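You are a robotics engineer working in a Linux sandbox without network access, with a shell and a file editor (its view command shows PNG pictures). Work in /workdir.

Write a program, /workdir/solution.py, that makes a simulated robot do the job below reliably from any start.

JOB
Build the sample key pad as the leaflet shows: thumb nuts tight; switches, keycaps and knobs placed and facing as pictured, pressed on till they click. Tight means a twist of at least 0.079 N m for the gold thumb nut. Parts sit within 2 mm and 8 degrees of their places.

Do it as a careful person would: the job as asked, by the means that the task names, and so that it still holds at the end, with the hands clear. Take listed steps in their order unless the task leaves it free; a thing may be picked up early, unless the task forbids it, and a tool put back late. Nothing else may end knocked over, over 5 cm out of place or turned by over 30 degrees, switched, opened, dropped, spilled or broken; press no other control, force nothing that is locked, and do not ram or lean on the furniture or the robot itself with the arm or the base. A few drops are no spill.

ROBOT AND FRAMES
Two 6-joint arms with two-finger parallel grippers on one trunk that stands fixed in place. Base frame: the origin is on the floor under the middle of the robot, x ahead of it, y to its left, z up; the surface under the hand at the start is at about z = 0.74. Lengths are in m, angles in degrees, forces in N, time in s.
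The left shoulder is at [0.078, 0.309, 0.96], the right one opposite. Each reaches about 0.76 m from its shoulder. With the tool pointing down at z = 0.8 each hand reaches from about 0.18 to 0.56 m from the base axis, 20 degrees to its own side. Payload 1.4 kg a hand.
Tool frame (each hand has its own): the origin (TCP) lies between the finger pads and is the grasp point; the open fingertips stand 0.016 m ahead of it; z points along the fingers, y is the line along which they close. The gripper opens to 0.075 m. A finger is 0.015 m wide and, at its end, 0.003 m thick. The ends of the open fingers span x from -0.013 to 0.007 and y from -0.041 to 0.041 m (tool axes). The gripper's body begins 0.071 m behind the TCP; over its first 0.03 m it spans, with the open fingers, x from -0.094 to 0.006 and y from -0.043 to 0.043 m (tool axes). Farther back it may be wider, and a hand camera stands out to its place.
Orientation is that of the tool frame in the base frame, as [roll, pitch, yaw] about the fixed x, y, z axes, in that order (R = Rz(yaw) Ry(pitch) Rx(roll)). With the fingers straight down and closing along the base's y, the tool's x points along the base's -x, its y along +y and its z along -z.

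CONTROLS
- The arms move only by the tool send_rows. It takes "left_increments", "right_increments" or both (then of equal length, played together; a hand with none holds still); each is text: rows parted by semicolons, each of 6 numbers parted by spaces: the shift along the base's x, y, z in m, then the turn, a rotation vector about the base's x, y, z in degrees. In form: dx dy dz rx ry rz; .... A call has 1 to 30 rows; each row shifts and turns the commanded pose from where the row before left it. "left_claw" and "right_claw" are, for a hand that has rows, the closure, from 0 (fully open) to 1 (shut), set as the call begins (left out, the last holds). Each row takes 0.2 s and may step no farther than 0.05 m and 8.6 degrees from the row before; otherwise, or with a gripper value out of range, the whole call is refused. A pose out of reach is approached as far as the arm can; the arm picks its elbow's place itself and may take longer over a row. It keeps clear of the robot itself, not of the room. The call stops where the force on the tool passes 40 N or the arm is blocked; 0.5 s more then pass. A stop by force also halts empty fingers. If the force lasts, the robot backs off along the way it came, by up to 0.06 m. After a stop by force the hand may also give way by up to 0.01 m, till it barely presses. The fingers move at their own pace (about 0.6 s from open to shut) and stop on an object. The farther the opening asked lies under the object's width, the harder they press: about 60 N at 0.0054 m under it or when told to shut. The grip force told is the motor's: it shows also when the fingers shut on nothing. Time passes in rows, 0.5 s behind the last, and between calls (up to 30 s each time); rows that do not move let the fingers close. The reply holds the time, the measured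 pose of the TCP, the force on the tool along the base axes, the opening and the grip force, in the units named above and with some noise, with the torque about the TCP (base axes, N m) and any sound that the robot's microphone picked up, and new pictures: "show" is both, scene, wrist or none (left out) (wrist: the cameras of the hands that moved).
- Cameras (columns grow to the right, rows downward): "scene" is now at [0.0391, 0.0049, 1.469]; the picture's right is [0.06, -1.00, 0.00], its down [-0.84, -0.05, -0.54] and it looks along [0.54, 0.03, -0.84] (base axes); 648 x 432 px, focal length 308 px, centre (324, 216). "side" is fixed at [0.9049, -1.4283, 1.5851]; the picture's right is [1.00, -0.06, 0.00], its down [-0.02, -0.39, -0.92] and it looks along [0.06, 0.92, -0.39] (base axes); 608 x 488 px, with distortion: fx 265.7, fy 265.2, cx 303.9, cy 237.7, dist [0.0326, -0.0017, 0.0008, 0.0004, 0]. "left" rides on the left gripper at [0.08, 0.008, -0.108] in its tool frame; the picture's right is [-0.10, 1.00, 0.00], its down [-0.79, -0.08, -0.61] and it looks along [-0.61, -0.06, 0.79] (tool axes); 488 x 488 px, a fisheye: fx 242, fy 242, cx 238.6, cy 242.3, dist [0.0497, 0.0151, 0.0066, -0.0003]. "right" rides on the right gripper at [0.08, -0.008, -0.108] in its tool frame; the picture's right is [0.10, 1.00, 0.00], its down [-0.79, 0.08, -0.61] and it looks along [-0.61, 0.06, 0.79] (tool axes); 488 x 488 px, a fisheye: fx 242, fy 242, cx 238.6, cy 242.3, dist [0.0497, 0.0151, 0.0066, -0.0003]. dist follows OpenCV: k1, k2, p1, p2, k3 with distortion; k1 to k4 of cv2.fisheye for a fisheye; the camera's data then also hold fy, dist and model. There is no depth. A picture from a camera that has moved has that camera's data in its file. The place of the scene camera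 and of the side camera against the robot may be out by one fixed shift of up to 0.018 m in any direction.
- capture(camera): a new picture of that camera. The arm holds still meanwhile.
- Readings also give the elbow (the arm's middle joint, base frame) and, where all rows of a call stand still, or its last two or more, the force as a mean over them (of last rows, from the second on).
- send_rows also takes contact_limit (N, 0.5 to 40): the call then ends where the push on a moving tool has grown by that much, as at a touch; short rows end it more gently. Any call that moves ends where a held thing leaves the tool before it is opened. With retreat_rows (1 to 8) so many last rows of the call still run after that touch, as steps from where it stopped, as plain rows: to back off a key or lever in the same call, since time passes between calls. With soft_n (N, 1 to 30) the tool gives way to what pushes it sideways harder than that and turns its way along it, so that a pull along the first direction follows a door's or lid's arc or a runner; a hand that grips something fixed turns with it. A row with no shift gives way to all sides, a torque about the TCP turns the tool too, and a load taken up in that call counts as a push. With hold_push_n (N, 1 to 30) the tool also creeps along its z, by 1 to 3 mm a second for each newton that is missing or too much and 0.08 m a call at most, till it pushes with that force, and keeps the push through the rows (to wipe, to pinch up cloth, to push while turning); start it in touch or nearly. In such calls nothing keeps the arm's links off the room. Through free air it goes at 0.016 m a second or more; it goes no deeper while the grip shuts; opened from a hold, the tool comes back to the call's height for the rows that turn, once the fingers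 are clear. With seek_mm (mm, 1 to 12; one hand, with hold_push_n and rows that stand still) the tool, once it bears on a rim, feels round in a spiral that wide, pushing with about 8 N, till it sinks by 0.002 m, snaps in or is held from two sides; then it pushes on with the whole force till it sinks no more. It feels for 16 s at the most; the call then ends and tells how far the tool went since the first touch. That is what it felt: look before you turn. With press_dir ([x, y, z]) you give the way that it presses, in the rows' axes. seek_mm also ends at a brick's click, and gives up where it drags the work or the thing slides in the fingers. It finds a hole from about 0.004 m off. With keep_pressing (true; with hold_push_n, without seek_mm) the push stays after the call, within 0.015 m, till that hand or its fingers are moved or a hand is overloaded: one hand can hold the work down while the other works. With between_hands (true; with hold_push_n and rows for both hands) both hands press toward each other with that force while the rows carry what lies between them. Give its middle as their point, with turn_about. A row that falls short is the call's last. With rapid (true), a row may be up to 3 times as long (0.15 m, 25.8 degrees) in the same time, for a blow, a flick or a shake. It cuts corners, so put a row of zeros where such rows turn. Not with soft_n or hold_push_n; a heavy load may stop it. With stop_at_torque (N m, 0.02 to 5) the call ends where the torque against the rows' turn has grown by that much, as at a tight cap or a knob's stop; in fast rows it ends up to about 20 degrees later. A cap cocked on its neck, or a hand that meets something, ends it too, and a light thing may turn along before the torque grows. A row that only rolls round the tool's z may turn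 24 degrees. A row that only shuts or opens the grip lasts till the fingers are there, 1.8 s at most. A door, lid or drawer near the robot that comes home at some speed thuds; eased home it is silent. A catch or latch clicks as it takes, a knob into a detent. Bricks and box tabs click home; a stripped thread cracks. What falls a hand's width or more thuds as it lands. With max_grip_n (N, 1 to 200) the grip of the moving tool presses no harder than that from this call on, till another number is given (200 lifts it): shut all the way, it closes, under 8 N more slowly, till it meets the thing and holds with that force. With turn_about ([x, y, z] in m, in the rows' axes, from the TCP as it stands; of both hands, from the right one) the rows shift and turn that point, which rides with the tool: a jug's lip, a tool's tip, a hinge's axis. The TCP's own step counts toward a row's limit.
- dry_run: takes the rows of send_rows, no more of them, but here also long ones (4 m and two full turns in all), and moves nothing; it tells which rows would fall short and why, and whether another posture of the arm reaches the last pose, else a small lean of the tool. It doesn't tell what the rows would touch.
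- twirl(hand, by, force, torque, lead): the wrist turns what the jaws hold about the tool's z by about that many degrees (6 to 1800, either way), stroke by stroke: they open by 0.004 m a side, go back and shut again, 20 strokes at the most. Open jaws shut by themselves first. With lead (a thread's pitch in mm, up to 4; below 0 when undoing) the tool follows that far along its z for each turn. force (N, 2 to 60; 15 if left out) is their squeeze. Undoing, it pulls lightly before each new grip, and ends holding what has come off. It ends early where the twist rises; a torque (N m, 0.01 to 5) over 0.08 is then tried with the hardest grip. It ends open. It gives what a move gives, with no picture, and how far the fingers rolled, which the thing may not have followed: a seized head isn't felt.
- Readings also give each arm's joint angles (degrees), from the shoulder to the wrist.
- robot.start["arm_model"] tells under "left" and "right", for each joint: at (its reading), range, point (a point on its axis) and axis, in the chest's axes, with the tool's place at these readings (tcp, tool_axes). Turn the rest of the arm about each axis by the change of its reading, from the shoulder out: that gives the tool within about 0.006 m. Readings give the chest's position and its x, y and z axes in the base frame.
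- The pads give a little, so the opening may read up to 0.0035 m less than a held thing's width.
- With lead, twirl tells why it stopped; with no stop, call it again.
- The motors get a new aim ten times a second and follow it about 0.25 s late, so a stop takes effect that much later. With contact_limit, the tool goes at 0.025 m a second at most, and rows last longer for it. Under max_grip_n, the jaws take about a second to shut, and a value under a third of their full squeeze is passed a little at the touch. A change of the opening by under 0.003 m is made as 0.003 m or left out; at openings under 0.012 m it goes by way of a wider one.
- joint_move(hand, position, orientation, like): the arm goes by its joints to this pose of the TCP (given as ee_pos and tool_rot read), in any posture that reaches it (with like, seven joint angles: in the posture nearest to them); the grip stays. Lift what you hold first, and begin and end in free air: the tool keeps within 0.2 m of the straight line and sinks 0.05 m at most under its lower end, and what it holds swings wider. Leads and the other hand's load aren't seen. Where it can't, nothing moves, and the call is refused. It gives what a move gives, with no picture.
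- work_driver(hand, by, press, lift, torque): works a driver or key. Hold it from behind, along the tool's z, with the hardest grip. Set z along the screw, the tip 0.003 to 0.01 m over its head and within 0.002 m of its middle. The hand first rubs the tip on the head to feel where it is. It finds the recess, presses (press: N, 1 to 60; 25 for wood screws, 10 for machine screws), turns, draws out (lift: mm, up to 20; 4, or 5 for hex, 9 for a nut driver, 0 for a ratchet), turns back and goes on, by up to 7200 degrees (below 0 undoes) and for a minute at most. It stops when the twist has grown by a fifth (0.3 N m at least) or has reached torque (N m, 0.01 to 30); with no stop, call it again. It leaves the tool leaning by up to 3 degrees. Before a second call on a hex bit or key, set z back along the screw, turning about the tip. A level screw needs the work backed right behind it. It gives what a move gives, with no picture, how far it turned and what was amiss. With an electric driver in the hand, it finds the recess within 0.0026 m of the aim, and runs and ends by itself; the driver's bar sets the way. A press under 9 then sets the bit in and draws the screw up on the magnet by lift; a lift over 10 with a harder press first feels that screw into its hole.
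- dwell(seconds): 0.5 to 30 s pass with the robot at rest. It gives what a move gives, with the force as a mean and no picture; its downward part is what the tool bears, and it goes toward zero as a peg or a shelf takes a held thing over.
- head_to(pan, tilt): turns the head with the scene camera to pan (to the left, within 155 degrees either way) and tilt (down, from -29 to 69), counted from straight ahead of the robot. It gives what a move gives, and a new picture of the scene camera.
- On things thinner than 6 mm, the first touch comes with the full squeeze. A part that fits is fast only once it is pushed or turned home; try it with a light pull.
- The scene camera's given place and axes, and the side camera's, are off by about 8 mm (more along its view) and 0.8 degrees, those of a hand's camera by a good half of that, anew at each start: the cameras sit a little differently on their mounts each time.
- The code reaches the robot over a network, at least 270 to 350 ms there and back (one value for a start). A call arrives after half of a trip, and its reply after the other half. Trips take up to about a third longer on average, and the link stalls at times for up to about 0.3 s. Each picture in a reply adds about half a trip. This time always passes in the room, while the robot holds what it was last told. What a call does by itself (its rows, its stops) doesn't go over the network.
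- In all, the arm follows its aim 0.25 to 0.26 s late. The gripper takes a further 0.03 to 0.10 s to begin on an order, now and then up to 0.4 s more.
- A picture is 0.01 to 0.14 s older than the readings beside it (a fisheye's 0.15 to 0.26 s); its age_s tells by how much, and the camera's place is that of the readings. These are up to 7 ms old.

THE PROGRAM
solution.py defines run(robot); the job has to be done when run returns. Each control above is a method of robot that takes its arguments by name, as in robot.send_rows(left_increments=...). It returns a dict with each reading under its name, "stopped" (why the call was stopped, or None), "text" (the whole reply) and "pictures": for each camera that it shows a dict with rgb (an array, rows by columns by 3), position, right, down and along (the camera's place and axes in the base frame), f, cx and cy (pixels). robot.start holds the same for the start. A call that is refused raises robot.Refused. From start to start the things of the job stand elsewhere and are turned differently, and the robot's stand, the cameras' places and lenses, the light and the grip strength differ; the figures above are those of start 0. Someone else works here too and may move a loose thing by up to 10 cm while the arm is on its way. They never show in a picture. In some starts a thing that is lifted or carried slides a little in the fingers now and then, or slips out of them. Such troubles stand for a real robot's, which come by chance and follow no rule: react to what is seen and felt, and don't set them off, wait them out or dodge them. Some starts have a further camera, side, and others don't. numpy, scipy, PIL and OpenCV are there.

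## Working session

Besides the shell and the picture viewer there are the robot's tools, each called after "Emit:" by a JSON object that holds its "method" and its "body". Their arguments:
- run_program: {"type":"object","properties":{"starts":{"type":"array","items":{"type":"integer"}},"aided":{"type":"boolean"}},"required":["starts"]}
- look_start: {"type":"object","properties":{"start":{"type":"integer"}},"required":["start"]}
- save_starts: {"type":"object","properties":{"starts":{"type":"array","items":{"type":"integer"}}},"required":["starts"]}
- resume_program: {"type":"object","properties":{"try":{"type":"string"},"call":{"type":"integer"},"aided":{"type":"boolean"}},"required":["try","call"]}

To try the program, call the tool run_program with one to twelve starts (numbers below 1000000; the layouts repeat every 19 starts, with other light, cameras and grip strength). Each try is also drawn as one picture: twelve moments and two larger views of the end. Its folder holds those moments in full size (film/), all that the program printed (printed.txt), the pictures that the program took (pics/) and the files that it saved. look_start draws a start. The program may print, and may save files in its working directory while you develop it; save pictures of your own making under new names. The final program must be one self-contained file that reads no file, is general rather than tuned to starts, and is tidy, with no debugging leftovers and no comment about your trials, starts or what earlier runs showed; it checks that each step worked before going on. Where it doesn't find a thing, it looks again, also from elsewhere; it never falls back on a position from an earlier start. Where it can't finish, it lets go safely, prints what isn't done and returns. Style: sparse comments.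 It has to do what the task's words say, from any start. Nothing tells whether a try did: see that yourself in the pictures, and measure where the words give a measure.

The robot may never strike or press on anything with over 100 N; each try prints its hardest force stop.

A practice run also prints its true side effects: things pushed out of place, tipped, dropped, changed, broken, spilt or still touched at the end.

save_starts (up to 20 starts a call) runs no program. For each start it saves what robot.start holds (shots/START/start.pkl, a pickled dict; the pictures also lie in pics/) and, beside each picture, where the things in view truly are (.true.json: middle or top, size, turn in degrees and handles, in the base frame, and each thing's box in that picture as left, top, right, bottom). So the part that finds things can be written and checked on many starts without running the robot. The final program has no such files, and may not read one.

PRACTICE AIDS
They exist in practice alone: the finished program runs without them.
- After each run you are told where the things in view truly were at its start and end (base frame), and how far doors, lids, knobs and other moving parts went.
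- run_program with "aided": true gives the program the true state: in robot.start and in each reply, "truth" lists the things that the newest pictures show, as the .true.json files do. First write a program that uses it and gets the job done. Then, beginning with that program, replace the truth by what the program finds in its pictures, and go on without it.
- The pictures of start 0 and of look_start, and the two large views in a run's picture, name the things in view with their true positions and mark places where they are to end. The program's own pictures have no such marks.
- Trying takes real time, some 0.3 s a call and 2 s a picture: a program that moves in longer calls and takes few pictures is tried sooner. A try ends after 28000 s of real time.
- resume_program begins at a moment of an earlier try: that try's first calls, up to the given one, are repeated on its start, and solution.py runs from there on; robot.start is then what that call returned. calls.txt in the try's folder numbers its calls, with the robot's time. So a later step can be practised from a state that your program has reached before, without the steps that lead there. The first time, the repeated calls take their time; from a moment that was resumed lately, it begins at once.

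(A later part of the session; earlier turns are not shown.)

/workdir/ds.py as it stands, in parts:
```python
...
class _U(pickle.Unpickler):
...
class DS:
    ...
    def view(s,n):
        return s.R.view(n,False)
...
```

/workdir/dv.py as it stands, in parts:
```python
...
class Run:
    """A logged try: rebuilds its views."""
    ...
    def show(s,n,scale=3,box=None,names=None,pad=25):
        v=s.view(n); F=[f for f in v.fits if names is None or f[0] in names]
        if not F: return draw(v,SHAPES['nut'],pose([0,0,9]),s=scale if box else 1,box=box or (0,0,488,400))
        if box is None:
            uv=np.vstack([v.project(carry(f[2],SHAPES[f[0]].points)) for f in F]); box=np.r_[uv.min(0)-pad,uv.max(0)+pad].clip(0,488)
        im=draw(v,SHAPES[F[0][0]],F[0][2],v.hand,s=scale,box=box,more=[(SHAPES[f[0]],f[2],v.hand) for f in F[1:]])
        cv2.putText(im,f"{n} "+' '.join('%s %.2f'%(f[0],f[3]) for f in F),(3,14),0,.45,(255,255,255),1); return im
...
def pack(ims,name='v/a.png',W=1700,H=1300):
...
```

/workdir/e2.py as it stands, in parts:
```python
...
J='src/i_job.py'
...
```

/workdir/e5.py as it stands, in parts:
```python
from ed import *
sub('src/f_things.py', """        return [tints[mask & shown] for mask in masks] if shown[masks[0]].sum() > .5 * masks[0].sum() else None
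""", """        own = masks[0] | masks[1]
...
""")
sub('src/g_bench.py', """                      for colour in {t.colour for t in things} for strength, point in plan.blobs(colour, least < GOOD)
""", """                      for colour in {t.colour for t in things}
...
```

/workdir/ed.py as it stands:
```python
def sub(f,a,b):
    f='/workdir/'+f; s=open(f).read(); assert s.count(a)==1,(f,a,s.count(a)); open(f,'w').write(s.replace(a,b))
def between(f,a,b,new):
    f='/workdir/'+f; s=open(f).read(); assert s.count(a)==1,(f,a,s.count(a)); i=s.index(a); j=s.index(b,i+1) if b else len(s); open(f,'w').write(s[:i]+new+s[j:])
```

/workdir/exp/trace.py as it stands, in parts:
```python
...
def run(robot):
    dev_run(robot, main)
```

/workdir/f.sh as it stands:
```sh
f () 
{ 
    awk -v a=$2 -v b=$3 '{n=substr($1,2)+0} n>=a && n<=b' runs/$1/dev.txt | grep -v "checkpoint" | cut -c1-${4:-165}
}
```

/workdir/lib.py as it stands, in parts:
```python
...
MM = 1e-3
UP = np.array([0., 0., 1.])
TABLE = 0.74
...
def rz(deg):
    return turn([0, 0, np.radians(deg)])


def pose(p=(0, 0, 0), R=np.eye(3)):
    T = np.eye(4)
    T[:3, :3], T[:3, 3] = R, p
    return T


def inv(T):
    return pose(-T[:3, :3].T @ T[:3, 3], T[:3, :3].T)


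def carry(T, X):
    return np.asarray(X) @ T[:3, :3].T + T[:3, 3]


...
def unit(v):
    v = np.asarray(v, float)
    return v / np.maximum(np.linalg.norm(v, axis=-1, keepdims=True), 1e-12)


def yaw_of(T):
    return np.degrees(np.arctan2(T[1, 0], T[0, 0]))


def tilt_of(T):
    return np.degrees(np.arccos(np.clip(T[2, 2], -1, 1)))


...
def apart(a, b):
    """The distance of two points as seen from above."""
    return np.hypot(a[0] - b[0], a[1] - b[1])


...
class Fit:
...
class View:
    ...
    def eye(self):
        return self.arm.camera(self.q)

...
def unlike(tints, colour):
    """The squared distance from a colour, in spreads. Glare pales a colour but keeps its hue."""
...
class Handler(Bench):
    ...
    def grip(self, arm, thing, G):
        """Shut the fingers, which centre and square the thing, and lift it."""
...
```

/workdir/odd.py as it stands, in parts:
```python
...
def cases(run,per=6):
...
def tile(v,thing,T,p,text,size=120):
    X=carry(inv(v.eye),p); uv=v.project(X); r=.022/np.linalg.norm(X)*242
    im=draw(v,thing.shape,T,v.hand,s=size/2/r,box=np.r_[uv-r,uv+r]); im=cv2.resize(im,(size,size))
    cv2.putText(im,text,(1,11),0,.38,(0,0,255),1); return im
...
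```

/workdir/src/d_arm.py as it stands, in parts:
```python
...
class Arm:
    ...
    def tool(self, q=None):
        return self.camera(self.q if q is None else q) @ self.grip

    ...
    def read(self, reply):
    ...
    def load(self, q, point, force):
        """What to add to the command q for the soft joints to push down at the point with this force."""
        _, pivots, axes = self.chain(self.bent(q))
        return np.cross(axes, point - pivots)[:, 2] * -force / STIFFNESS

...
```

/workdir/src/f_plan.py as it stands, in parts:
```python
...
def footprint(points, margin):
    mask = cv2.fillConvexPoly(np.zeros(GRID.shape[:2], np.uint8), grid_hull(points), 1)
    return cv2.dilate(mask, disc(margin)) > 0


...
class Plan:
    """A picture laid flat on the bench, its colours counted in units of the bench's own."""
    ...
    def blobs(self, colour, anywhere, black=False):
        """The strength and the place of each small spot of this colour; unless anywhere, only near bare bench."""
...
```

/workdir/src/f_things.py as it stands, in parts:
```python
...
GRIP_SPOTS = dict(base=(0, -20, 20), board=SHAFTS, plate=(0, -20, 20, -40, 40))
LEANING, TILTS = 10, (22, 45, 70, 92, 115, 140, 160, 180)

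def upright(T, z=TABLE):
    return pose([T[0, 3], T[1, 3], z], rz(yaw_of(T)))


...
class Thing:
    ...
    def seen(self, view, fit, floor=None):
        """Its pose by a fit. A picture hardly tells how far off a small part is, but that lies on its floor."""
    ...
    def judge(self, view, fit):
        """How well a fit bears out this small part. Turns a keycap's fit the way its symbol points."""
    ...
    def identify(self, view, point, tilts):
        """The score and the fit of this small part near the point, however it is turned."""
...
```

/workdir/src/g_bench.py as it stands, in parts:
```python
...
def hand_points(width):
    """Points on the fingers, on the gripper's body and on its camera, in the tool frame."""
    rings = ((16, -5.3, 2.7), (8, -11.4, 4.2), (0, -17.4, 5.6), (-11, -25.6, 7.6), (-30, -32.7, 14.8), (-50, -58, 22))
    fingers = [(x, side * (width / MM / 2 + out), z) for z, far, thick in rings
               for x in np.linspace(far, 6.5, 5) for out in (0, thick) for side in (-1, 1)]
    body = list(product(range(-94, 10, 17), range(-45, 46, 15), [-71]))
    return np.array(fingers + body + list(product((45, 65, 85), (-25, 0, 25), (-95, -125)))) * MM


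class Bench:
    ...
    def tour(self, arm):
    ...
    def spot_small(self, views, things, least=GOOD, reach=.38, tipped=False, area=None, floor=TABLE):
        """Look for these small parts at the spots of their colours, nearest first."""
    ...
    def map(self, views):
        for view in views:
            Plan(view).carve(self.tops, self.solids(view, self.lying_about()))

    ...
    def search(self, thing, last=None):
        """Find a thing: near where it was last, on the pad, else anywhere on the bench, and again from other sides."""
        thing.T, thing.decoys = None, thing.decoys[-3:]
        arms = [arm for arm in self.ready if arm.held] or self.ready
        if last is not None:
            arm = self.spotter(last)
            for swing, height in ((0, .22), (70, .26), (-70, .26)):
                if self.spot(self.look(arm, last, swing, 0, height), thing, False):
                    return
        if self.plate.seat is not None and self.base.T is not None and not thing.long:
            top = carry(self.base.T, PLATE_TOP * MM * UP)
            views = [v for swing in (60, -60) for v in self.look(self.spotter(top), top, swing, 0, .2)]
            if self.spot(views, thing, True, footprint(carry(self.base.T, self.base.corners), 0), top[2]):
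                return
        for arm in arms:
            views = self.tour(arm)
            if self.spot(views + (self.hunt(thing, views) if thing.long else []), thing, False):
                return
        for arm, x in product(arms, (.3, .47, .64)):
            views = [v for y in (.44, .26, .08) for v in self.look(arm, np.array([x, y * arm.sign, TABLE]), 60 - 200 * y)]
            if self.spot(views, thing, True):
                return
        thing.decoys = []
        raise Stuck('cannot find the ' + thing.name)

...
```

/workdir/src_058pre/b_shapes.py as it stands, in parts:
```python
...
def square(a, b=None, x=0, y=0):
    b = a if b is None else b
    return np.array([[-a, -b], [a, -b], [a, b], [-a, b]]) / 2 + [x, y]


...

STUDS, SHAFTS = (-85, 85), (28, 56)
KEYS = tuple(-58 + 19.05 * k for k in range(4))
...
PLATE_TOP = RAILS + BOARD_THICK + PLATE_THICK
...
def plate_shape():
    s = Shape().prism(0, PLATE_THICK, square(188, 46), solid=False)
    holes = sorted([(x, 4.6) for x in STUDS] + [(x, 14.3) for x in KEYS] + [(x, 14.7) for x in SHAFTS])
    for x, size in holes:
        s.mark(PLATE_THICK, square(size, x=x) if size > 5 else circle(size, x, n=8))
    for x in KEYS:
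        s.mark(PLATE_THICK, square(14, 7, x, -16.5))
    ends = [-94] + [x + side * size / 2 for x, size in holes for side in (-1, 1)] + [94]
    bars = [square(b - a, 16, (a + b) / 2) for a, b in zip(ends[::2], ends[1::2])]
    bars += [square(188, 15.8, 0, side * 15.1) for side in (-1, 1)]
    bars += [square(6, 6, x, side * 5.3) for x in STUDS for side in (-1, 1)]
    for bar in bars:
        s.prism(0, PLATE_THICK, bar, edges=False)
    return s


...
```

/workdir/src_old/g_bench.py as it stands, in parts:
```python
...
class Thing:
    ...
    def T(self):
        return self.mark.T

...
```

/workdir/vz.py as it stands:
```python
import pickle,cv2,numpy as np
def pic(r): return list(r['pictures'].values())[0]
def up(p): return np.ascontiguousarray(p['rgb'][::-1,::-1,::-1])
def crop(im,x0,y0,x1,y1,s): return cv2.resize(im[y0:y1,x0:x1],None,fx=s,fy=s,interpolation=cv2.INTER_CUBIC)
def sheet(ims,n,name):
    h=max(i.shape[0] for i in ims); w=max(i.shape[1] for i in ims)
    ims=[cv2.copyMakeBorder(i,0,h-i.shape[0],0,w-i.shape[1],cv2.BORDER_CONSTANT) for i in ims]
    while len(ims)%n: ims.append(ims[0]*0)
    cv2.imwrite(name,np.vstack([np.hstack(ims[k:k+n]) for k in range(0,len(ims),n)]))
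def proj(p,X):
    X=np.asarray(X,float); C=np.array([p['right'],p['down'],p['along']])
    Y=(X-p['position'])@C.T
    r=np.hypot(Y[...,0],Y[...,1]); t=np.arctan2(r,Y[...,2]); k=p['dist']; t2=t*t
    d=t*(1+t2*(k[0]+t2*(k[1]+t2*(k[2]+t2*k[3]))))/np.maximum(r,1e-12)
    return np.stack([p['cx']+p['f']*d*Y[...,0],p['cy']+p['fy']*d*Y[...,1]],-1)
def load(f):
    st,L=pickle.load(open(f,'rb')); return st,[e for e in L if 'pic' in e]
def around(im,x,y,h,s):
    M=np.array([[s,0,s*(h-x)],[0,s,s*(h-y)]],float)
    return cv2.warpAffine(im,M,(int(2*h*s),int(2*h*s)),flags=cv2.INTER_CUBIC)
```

```bash
cd /workdir; export OMP_NUM_THREADS=1 OPENBLAS_NUM_THREADS=1; python3 - <<'E'
from ed import *
B='src/g_bench.py'
sub('src/b_shapes.py', "STUDS, SHAFTS = (-85, 85), (28, 56)", "STUDS, SHAFTS, MARKS = (-85, 85), (28, 56), -16.5")
sub('src/b_shapes.py', "square(14, 7, x, -16.5)", "square(14, 7, x, MARKS)")
s=open(B).read()
i=s.index("        if self.plate.seat is not None and self.base.T is not None and not thing.long:"); j=s.index("        for arm in arms:\n            views = self.tour(arm)"); k=s.index("        for arm, x in product(arms, (.3, .47, .64)):")
s=s[:i]+s[j:k]+s[i:j]+s[k:]
s=s.replace("near where it was last, on the pad, else anywhere on the bench, and again from other sides.","near where it was last, else anywhere on the bench or on the pad, and again from other sides.")
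open(B,'w').write(s)
E
sh lib.sh; sed -n '/def search/,/raise Stuck/p' src/g_bench.py; cat > q4.py <<'E'
from odd import *
from ds import _U
import glob
ims=[]
def test(run,ck,names,a,b,nmax=2):
    R=Run(run); n0,J=_U(open(f'runs/{run}/ck_{ck}.pkl','rb')).load()
    for t in J.small+J.long: t.__dict__.setdefault('floor',TABLE)
    top=carry(J.base.T,PLATE_TOP*MM*UP); V=[]
    for e in R.views:
        if (a or n0)<=e['n']<=(b or n0+25) and e['n']+1 not in R.by:
            v=R.view(e['n']); X=carry(inv(v.eye),top)
            if np.linalg.norm(X)<.3 and unit(X)[2]>.8: V.append(v)
    V=V[:nmax]
    for name in names:
        th=Thing(*name.split()[::-1]); log=[]; old=th.identify
        def ident(v,p,t):
            s,f=old(v,p,t); log.append((s,v,f,p)); return s,f
        th.identify=ident; t0=time.time()
        for tipped in (False,True):
            if th.T is None: J.spot_small(V,[th],.5,.4,tipped,footprint(carry(J.base.T,J.base.corners),0),top[2])
        print(run[-3:],ck,len(V),name,'tries',len(log),np.sort([l[0] for l in log])[::-1][:3],None if th.T is None else ((carry(inv(J.base.T),th.place)/MM).round(),int(tilt_of(th.T))),flush=True)
        if log and max(l[0] for l in log)>.45:
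            s,v,f,p=max(log,key=lambda l:l[0]); ims.append(tile(v,th,f.T,p+[0,0,.007],'%s %s %.2f t%d'%(run[-3:],name,s,tilt_of(v.eye@f.T)),200))
if sys.argv[1]=='a':
    test('058_start231','05',['red switch'],309,330,3)
    test('058_start232','08',['yellow switch'],383,396,3)
    test('058_start229','06',['brown switch'],316,330,3)
    test('058_start228','05',['red switch'],303,312,3)
    test('058_start235','06',['brown switch'],533,540,3)
else:
    test('058_start233','05',['red switch','brown switch','blue switch','yellow switch'],342,347,2)
    test('058_start233','10',['green cap','orange cap','grey cap','white cap','silver knob'],520,526,2)
    test('058_start235','04',['gold nut'],243,250,2)
    test('058_start228','14',['silver knob'],610,620,3)
    test('058_start235','14',['silver knob'],828,840,3)
pack(ims or [np.zeros((9,9,3),np.uint8)],'v/%s.png'%sys.argv[1])
E
(timeout 560 python3 q4.py a > o1.txt 2>&1 &  timeout 560 python3 q4.py b > o2.txt 2>&1; wait); cat o1.txt o2.txt
```

```text
    def search(self, thing, last=None):
        """Find a thing: near where it was last, else anywhere on the bench or on the pad, and again from other sides."""
        thing.T, thing.decoys = None, thing.decoys[-3:]
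        arms = [arm for arm in self.ready if arm.held] or self.ready
        if last is not None:
            arm = self.spotter(last)
            for swing, height in ((0, .22), (70, .26), (-70, .26)):
                if self.spot(self.look(arm, last, swing, 0, height), thing, False):
                    return
        for arm in arms:
            views = self.tour(arm)
            if self.spot(views + (self.hunt(thing, views) if thing.long else []), thing, False):
                return
        if self.plate.seat is not None and self.base.T is not None and not thing.long:
            top = carry(self.base.T, PLATE_TOP * MM * UP)
            views = [v for swing in (60, -60) for v in self.look(self.spotter(top), top, swing, 0, .2)]
            if self.spot(views, thing, True, footprint(carry(self.base.T, self.base.corners), 0), top[2]):
                return
        for arm, x in product(arms, (.3, .47, .64)):
            views = [v for y in (.44, .26, .08) for v in self.look(arm, np.array([x, y * arm.sign, TABLE]), 60 - 200 * y)]
            if self.spot(views, thing, True):
                return
        thing.decoys = []
        raise Stuck('cannot find the ' + thing.name)
231 05 3 red switch tries 7 [0.72 0.69 0.52] (array([-39.,  18.,  30.]), 134)
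232 08 3 yellow switch tries 1 [0.56] (array([ 5., 18., 30.]), 134)
229 06 3 brown switch tries 13 [0.27 0.19 0.16] None
228 05 3 red switch tries 4 [0.62 0.32 0.08] (array([-57.,  -2.,  32.]), 88)
235 06 2 brown switch tries 1 [0.64] (array([-36.,   9.,  31.]), 0)
233 05 2 red switch tries 6 [0.55 0.5  0.12] None
233 05 2 brown switch tries 11 [0.39 0.36 0.24] None
233 05 2 blue switch tries 5 [0.41 0.21 0.2 ] None
233 05 2 yellow switch tries 1 [0.22] None
233 10 2 green cap tries 0 [] None
233 10 2 orange cap tries 0 [] None
233 10 2 grey cap tries 27 [0.36 0.32 0.29] None
233 10 2 white cap tries 8 [0.38 0.37 0.3 ] None
233 10 2 silver knob tries 16 [0.26 0.23 0.19] None
235 04 1 gold nut tries 0 [] None
228 14 2 silver knob tries 6 [0.19 0.18 0.17] None
235 14 3 silver knob tries 16 [0.28 0.27 0.25] None
```

```bash
cd /workdir; export OMP_NUM_THREADS=1 OPENBLAS_NUM_THREADS=1; . ./f.sh; f 058_start232 918 1300 170 | head -12; cat > q5.py <<'E'
from odd import *
from ds import _U
run,ck,name=sys.argv[1:4]; a,b=map(int,sys.argv[4:6]); c=np.array(list(map(float,sys.argv[6:9])))
R=Run(run); n0,J=_U(open(f'runs/{run}/ck_{ck}.pkl','rb')).load()
tb=[t for l in R.log if l[0]<a for t in l[3].get('truth') or [] if t['name']=='key pad base'][-1]
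W=upright(J.base.T)@inv(pose([*tb['centre'][:2],TABLE],rz(tb['yaw']))); p=carry(W,c)
thing=Thing(*name.split()[::-1]); ims=[]
for e in R.views:
    n=e['n']
    if a<=n<=b and n+1 not in R.by and len(ims)<12:
        v=R.view(n); X=carry(inv(v.eye),p)
        if np.linalg.norm(X)<.3 and unit(X)[2]>.7:
            bl=[b for b in Plan(v,7*MM).blobs(thing.colour,True) if apart(b[1],p)<.015]
            s,f=thing.identify(v,np.r_[bl[0][1],TABLE] if bl else p*[1,1,0]+TABLE*UP,(0,)+TILTS)
            ims.append(tile(v,thing,f.T,p,'%d %s %.2f q%.2f t%d'%(n,'b' if bl else '-',s,f.quality,tilt_of(v.eye@f.T)),240))
pack(ims,W=1440)
E
python3 q5.py 058_start232 14 "silver knob" 919 1040 0.395 -0.119 0.749
```

```text
[918 2181s] DROPPED silver knob [-11.   1.  22.] [([0.395, -0.119, 0.749], 103.0, 90), ([0.317, -0.043, 0.773], 118.0, 0)]
[918 2181s]   STUCK fumbled
[918 2181s]   SEARCH silver knob
[1008 2583s]   found silver knob [ 0.4  -0.11  0.75] tilt 85 [([0.395, -0.119, 0.749], 103.0, 90), ([0.317, -0.043, 0.773], 118.0, 0)]
[1008 2583s] === STEP knob silver 56
[1008 2583s] plan silver knob tilt 85 left at [ 393. -110.  757.] swing -115 tilt 30 clash 5 via left at [ 490. -151.  758.] swing 42 tilt 43
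[1012 2601s]   confirm silver knob True pics 1 q 0.86 moved [-0.6 -0.2 -1.8  0.   4.9 -0.1]
[1014 2605s]     try q 0.76 arm [ -1.2   0.  -27.5] fit [ 1.8  1.2 -0.3]
[1016 2608s]     try q 0.82 arm [  0.3   1.6 -24.6] fit [0.2 0.3 1.4]
[1018 2612s]     try q 0.79 arm [  0.3   1.4 -22.7] fit [0.  0.  0.8]
[1020 2615s]     try q 0.78 arm [  0.1   1.1 -22.3] fit [0.1 0.  0.5]
[1022 2618s]     try q 0.77 arm [  0.2   1.  -21.4] fit [-0.  -0.2  0.4]
```

View /workdir/v/a.png

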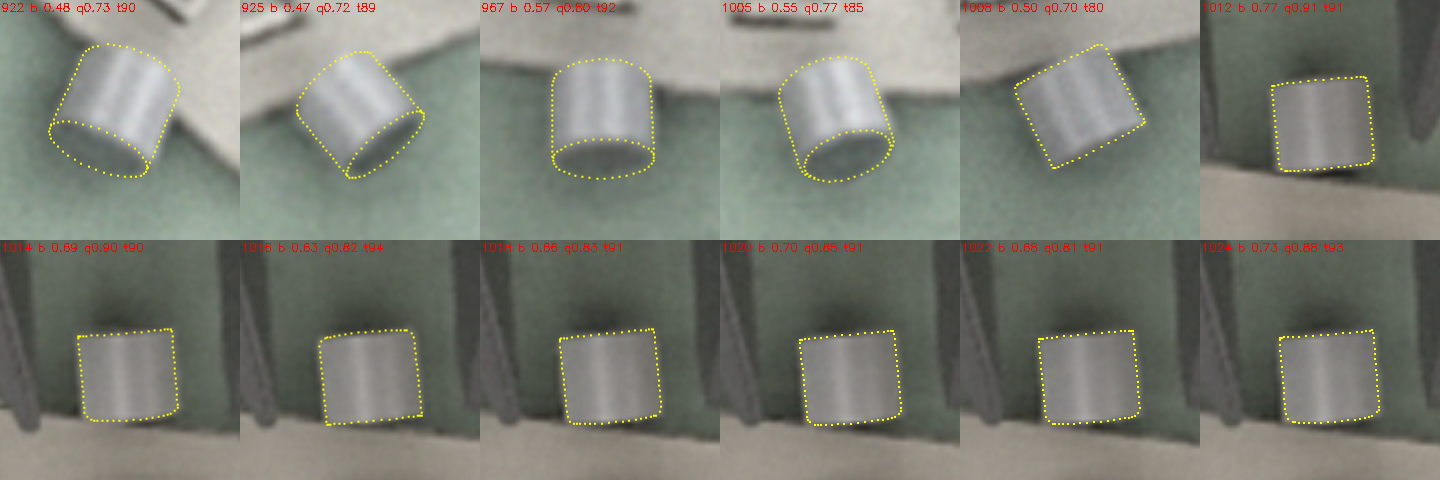

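```bash
cd /workdir; . ./f.sh; f 058_start232 1022 2069 170 | grep -v "try q" | head -24 | cut -c1-150
```

```text
[1026 2625s] plan silver knob tilt 88 left at [ 399. -108.  757.] swing 64 tilt 42 clash 13 via left at [401.  37. 758.] swing 123 tilt 24
[1032 2636s]   confirm silver knob False pics 4 q 0.39 moved [0. 0. 0. 0. 0. 0.]
[1032 2636s]   SEARCH silver knob
[1137 3098s]   STUCK cannot find the silver knob
[1137 3098s] === STEP knob silver 56
[1137 3098s]   SEARCH silver knob
[1216 3420s]   found silver knob [ 0.4  -0.11  0.75] tilt 85 [([0.395, -0.119, 0.749], 103.0, 90), ([0.317, -0.043, 0.773], 118.0, 0)]
[1216 3420s] plan silver knob tilt 85 left at [ 395. -110.  757.] swing -115 tilt 15 clash 0 via left at [411.  45. 758.] swing -83 tilt 48
[1220 3438s]   confirm silver knob True pics 1 q 0.76 moved [-0.4  0.4 -1.7  0.5 -2.1 -0.4]
[1234 3461s] plan silver knob tilt 88 right at [ 397. -110.  759.] swing -15 tilt 42 clash 9 via right at [ 493. -147.  758.] swing 100 tilt 24
[1241 3476s]   confirm silver knob False pics 4 q 0.38 moved [0. 0. 0. 0. 0. 0.]
[1241 3476s]   SEARCH silver knob
[1345 3924s]   STUCK cannot find the silver knob
[1345 3924s] === STEP knob silver 56
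[1345 3924s]   SEARCH silver knob
[1424 4246s]   found silver knob [ 0.4  -0.11  0.75] tilt 87 [([0.395, -0.119, 0.749], 103.0, 90), ([0.317, -0.043, 0.773], 118.0, 0)]
[1424 4246s] plan silver knob tilt 87 right at [ 395. -110.  757.] swing -15 tilt 42 clash 11 via right at [ 488. -170.  756.] swing 76 tilt 33
[1429 4255s]   confirm silver knob False pics 4 q 0.44 moved [0. 0. 0. 0. 0. 0.]
[1429 4255s]   SEARCH silver knob
[1533 4717s]   STUCK cannot find the silver knob
[1533 4717s] === STEP knob silver 56
[1533 4717s]   SEARCH silver knob
[1612 5039s]   found silver knob [ 0.4  -0.11  0.75] tilt 85 [([0.395, -0.119, 0.749], 103.0, 90), ([0.317, -0.043, 0.773], 118.0, 0)]
[1612 5039s] plan silver knob tilt 85 left at [ 395. -110.  757.] swing 65 tilt 41 clash 11 via left at [411.  45. 756.] swing 95 tilt 31
```

```bash
cd /workdir; export OMP_NUM_THREADS=1 OPENBLAS_NUM_THREADS=1; python3 - <<'E'
from dv import *
S=pickle.load(open('runs/058_start232/sent.pkl','rb'))
for s in S:
    if 1009<=s[0]<=1025 or 1217<=s[0]<=1228: print(s[0],np.degrees(s[2]-s[3]),np.degrees(s[3]).round(),s[4][:3])
R=Run('058_start232')
pack([R.show(n,1,(0,0,488,488)) for n in (1012,1014,1222)])
E
. ./f.sh; f 058_start232 1220 1233 170
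```

```text
1009 [-0.22 -0.21  0.14  0.3  -0.21 -0.32] [-31.   1. 106.  76.  89. -13.] [0.8 0.  0.2]
1011 [ 0.12  0.94 -0.17  0.31  0.45 -0.17] [  65.   61.   67.   42.  118. -106.] [-0.8  0.8  0.5]
1013 [-0.38  3.56  0.8  -5.01 -2.64  0.59] [  67.   64.   67.   42.  126. -106.] [-4.9  4.2 11. ]
1015 [-0.7   3.73  0.51 -4.18 -2.44  0.38] [  66.   63.   67.   41.  124. -107.] [-4.1  4.3 10.4]
1017 [-0.68  3.68  0.17 -3.81 -2.02  1.01] [  66.   63.   67.   42.  122. -106.] [-4.6  3.7 10.3]
1019 [-0.67  3.56  0.95 -3.92 -1.94  0.74] [  66.   63.   66.   42.  122. -106.] [-4.3  1.1 10.8]
1021 [-0.67  3.3   1.37 -4.22 -1.77  0.54] [  66.   63.   66.   43.  121. -106.] [-5.   2.7 10.2]
1023 [-0.74  3.19  1.67 -4.53 -2.04  0.41] [  66.   63.   66.   42.  122. -106.] [-4.4  0.9 11.4]
1025 [-0.07  0.15  0.09 -1.07 -0.2   0.19] [  66.   63.   66.   43.  122. -106.] [0.  1.6 0.5]
1217 [-0.36 -0.48  0.58  0.04 -0.28 -0.34] [-31.   1. 105.  76.  90. -13.] [0.4 0.4 0.2]
1219 [ 0.2   0.91 -0.11 -0.09  0.27 -0.13] [  61.   62.   60.   53.  103. -109.] [-0.5  2.3  1.4]
1221 [-0.29  1.69  0.26 -1.1  -0.28 -0.31] [  60.   65.   59.   51.  101. -110.] [-2.1  0.7  4.9]
1223 [ 0.04  0.89 -0.09  0.04  0.2   0.2 ] [  60.   65.   59.   50.  103. -109.] [-0.9  0.7  1. ]
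1225 [ 0.08  1.13  0.33 -1.23 -0.08  0.  ] [  61.   63.   63.   48.  106. -110.] [-0.1  1.9  3.4]
1227 [-0.03  1.41  0.08 -1.35 -0.66  0.4 ] [  61.   63.   63.   47.  106. -109.] [0.1 0.1 5.1]
[1220 3438s]   confirm silver knob True pics 1 q 0.76 moved [-0.4  0.4 -1.7  0.5 -2.1 -0.4]
[1222 3442s]     try q 0.75 arm [1.  0.6 1.2] fit [ 2.1  1.7 -1.5]
[1224 3445s]     try q 0.81 arm [-0.2 -0.2 -1.3] fit [-2.2 -1.4 -0.7]
[1226 3448s]     try q 0.82 arm [ 0.4 -2.2 -4.2] fit [-0.5  0.1 -2.3]
[1228 3451s]     try q 0.82 arm [ 0.1 -1.4 -4.9] fit [-0.6 -0.1 -1.5]
[1230 3454s]     try q 0.67 arm [-2.9  4.1 -6.3] fit [-1.3 -0.1 -2. ]
[1232 3457s]     try q 0.80 arm [-0.8  0.9 -5.6] fit [-0.6 -0.7 -2.8]
```

View /workdir/v/a.png

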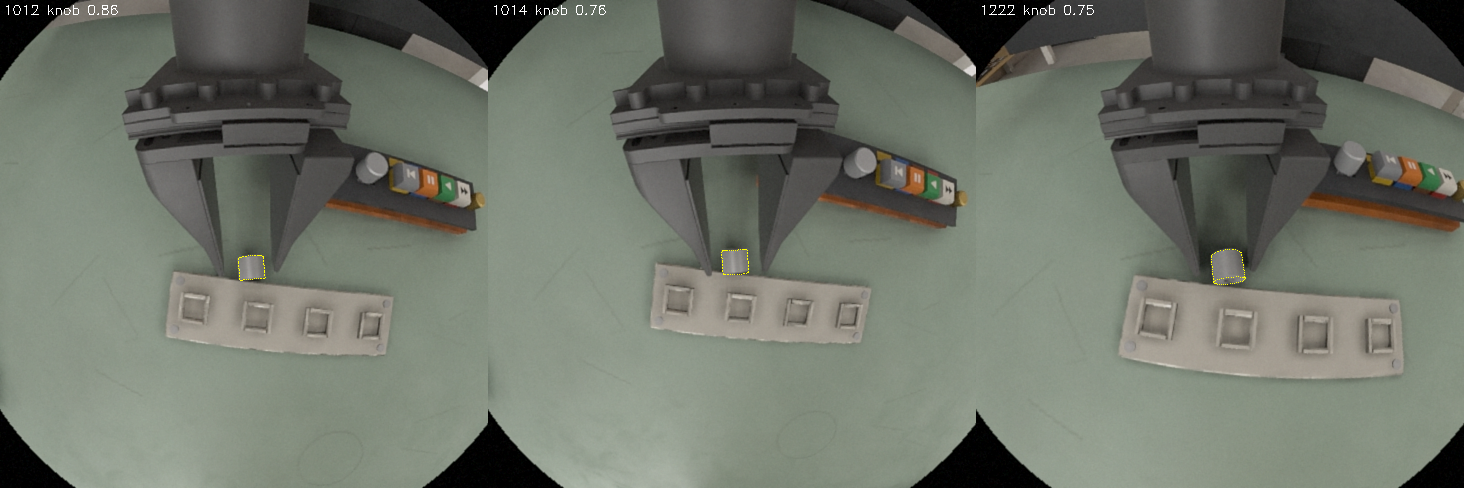

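```bash
cd /workdir; export OMP_NUM_THREADS=1 OPENBLAS_NUM_THREADS=1; python3 - <<'E'
from odd import *
from ds import _U
R=Run('058_start232'); n0,J=_U(open('runs/058_start232/ck_14.pkl','rb')).load()
v=R.view(1014); A=v.arm; P=A.tool(v.q); print(P.round(3), J.base.T[:3,3], yaw_of(J.base.T))
for t in J.small: 
    if t.seat is not None and t.kind in('nut','knob'): print(t.name,(carry(inv(P)@J.base.T@t.seat,[0,0,.015])/MM).round())
print((carry(inv(P)@J.base.T,np.array([[94,23,22.6],[94,-23,22.6],[56,0,36]])*MM)/MM).round())
E
```

```text
[[ 0.77  0.24  0.59  0.4 ]
 [ 0.17 -0.97  0.17 -0.11]
 [ 0.61 -0.03 -0.79  0.78]
 [ 0.    0.    0.    1.  ]] [ 0.32 -0.01  0.74] -88.59457885408398
gold nut [ -31. -201.   -9.]
gold nut [-56. -35. -36.]
silver knob [-46. -91. -29.]
[[-49. -21. -12.]
 [-85. -31. -39.]
 [-53. -63. -30.]]
```

```bash
cd /workdir; export OMP_NUM_THREADS=1 OPENBLAS_NUM_THREADS=1; cp lib.py lib_prev.py; python3 - <<'E'
from ed import *
between('src/g_bench.py', "    rings = ((16,", "    body = list(product", '''    rings = np.array([(16, -5.3, 2.7), (8, -11.4, 4.2), (0, -17.4, 5.6), (-11, -25.6, 7.6), (-20, -29, 11),
                      (-30, -32.7, 14.8), (-40, -45, 18.4), (-50, -58, 22)])
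    fingers = [(x, side * (width / MM / 2 + out), z) for z, far, thick in rings
               for x in np.linspace(far, 6.5, 5 if z > -35 else 7) for out in (0, thick) for side in (-1, 1)]
''')
sub('src/g_bench.py', "rings = np.array([(16, -5.3, 2.7), (8, -11.4, 4.2), (0, -17.4, 5.6), (-11, -25.6, 7.6), (-20, -29, 11),\n                      (-30, -32.7, 14.8), (-40, -45, 18.4), (-50, -58, 22)])",
    "rings = ((16, -5.3, 2.7), (8, -11.4, 4.2), (0, -17.4, 5.6), (-11, -25.6, 7.6), (-20, -29, 11),\n             (-30, -32.7, 14.8), (-40, -45, 18.4), (-50, -58, 22))")
sub('src/f_things.py', """        score = fit.quality + .05 - .5 * (unlike(body, self.colour) > 10).mean() - \\
            .5 * (unlike(around, self.colour) < 9).sum() / (len(around) + 1)
""", """        alike = (unlike(around, self.colour) < 9) & (np.hypot(*(around - np.median(body, 0))[:, 1:].T) < SAME)
        score = fit.quality + .05 - .5 * (unlike(body, self.colour) > 10).mean() - .5 * alike.sum() / (len(alike) + 1)
""")
sub('src/f_things.py', "LEANING, TILTS =", "SAME = .05\nLEANING, TILTS =")
E
sh lib.sh; cat > q6.py <<'E'
from odd import *
from ds import _U
import lib
def both(th,v,f):
    out=[]
    for s in (9,.07,.05,.04):
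        lib.SAME=s; out.append(th.judge(v,Fit(f.T.copy(),count=f.count,quality=f.quality)))
    lib.SAME=.05; return out
if sys.argv[1]=='pos':
    for run in ('056_start209','056_start212'):
        R,J,C=cases(run,4)
        for name,p,tilt,foot,ns in C:
            if name.split()[0] in('silver','grey','white'):
                th=Thing(*name.split()[::-1])
                for n in ns:
                    v=R.view(n,False); bl=[b for b in Plan(v,7*MM).blobs(th.colour,True) if apart(b[1],p)<.015]
                    s,f=th.identify(v,p*[1,1,0]+TABLE*UP,(0,)+TILTS); print(run[-3:],name,tilt,'blob' if bl else '-','q%.2f t%d e%d'%(f.quality,tilt_of(v.eye@f.T),apart(carry(th.seen(v,f),th.middle),p)/MM),np.array(both(th,v,f)),flush=True)
    R=Run('058_start232'); th=Thing('knob','silver')
    for n in (922,925,967,1005,1008,1029):
        v=R.view(n); s,f=th.identify(v,np.array([.397,-.110,TABLE]),(0,)+TILTS); print(n,'q%.2f'%f.quality,np.array(both(th,v,f)),flush=True)
else:
  for run in sys.argv[1:]:
    R=Run(run); txt=open(f'runs/{run}/dev.txt').read()
    n0=int(re.search(r'\[(\d+) \d+s\] checkpoint fresh',txt).group(1)); n1=int(re.search(r'\[(\d+) \d+s\] checkpoint surveyed',txt).group(1))
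    _,(J,done)=_U(open(f'runs/{run}/ck_surveyed.pkl','rb')).load()
    for t in J.small+J.long: t.__dict__.setdefault('floor',TABLE)
    for a in J.arms: R.arms[a.side].cal=a.cal.copy(); R.arms[a.side].grip=a.grip.copy()
    V=[R.view(e['n'],False) for e in R.views if n0<e['n']<=n1 and e['n']+1 not in R.by]
    for name in ('silver knob','grey cap','white cap'):
      for tipped in (False,True):
        th=Thing(*name.split()[::-1]); log=[]; old=th.identify
        def ident(v,p,t):
            s,f=old(v,p,t); log.append(both(th,v,f)+list(p[:2])); return 0,f
        th.identify=ident; J.spot_small(V,[th],.5,.4,tipped)
        L=np.array(log or [[0]*6]); print(run[-3:],name,tipped,len(log),'max',L[:,:4].max(0),'at',L[L[:,2].argmax(),4:],flush=True)
E
(timeout 570 python3 q6.py pos > o1.txt 2>&1 &  timeout 570 python3 q6.py 057_start220 057_start222 > o2.txt 2>&1; wait); cat o1.txt o2.txt
```

```text
209 silver knob 23 - q0.75 t24 e2 [0.28 0.35 0.67 0.76]
209 silver knob 23 - q0.61 t26 e6 [0.16 0.23 0.43 0.58]
209 silver knob 23 - q0.78 t24 e1 [0.32 0.34 0.72 0.79]
209 silver knob 23 - q0.63 t28 e7 [0.19 0.25 0.37 0.54]
209 white cap 17 blob q0.78 t22 e2 [0.6  0.62 0.63 0.63]
209 white cap 17 blob q0.69 t14 e2 [0.55 0.56 0.57 0.57]
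209 white cap 17 blob q0.75 t16 e2 [0.58 0.6  0.6  0.61]
209 white cap 17 blob q0.66 t14 e3 [0.49 0.51 0.52 0.52]
212 grey cap 158 blob q0.80 t157 e2 [0.64 0.79 0.8  0.8 ]
212 grey cap 158 blob q0.87 t154 e1 [0.66 0.86 0.86 0.86]
212 grey cap 158 blob q0.73 t157 e1 [0.55 0.62 0.71 0.71]
212 grey cap 158 blob q0.79 t158 e1 [0.52 0.76 0.77 0.77]
212 silver knob 0 - q0.69 t0 e3 [0.37 0.62 0.81 0.82]
212 silver knob 0 - q0.74 t10 e0 [0.44 0.75 0.8  0.8 ]
212 silver knob 0 - q0.64 t0 e1 [0.31 0.53 0.72 0.76]
212 silver knob 0 - q0.71 t0 e5 [0.37 0.64 0.82 0.84]
212 white cap 96 blob q0.78 t94 e1 [0.75 0.75 0.75 0.75]
212 white cap 96 blob q0.87 t95 e0 [0.82 0.82 0.83 0.83]
212 white cap 96 blob q0.96 t96 e2 [0.92 0.93 0.93 0.93]
212 white cap 96 blob q0.91 t137 e7 [0.7  0.76 0.81 0.82]
922 q0.68 [0.44 0.58 0.71 0.71]
925 q0.78 [0.48 0.6  0.72 0.73]
967 q0.78 [0.54 0.67 0.79 0.8 ]
1005 q0.78 [0.55 0.64 0.78 0.8 ]
1008 q0.82 [0.64 0.73 0.78 0.78]
1029 q0.73 [0.32 0.5  0.51 0.53]
220 silver knob False 127 max [0.8  0.8  0.86 0.92] at [ 0.51 -0.03]
220 silver knob True 13 max [0.31 0.33 0.37 0.38] at [ 0.44 -0.15]
220 grey cap False 117 max [0.16 0.17 0.27 0.29] at [ 0.51 -0.02]
220 grey cap True 13 max [0.37 0.37 0.37 0.37] at [0.66 0.43]
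220 white cap False 103 max [0.11 0.11 0.14 0.16] at [ 0.6  -0.39]
220 white cap True 13 max [0.36 0.36 0.37 0.38] at [ 0.44 -0.16]
222 silver knob False 123 max [0.79 0.79 0.81 0.84] at [ 0.62 -0.01]
222 silver knob True 13 max [0.27 0.33 0.38 0.38] at [0.51 0.23]
222 grey cap False 104 max [0.24 0.24 0.27 0.28] at [ 0.62 -0.02]
222 grey cap True 13 max [0.32 0.38 0.39 0.39] at [0.46 0.37]
222 white cap False 98 max [0.19 0.19 0.19 0.19] at [ 0.54 -0.46]
222 white cap True 13 max [0.32 0.32 0.32 0.33] at [0.67 0.32]
```

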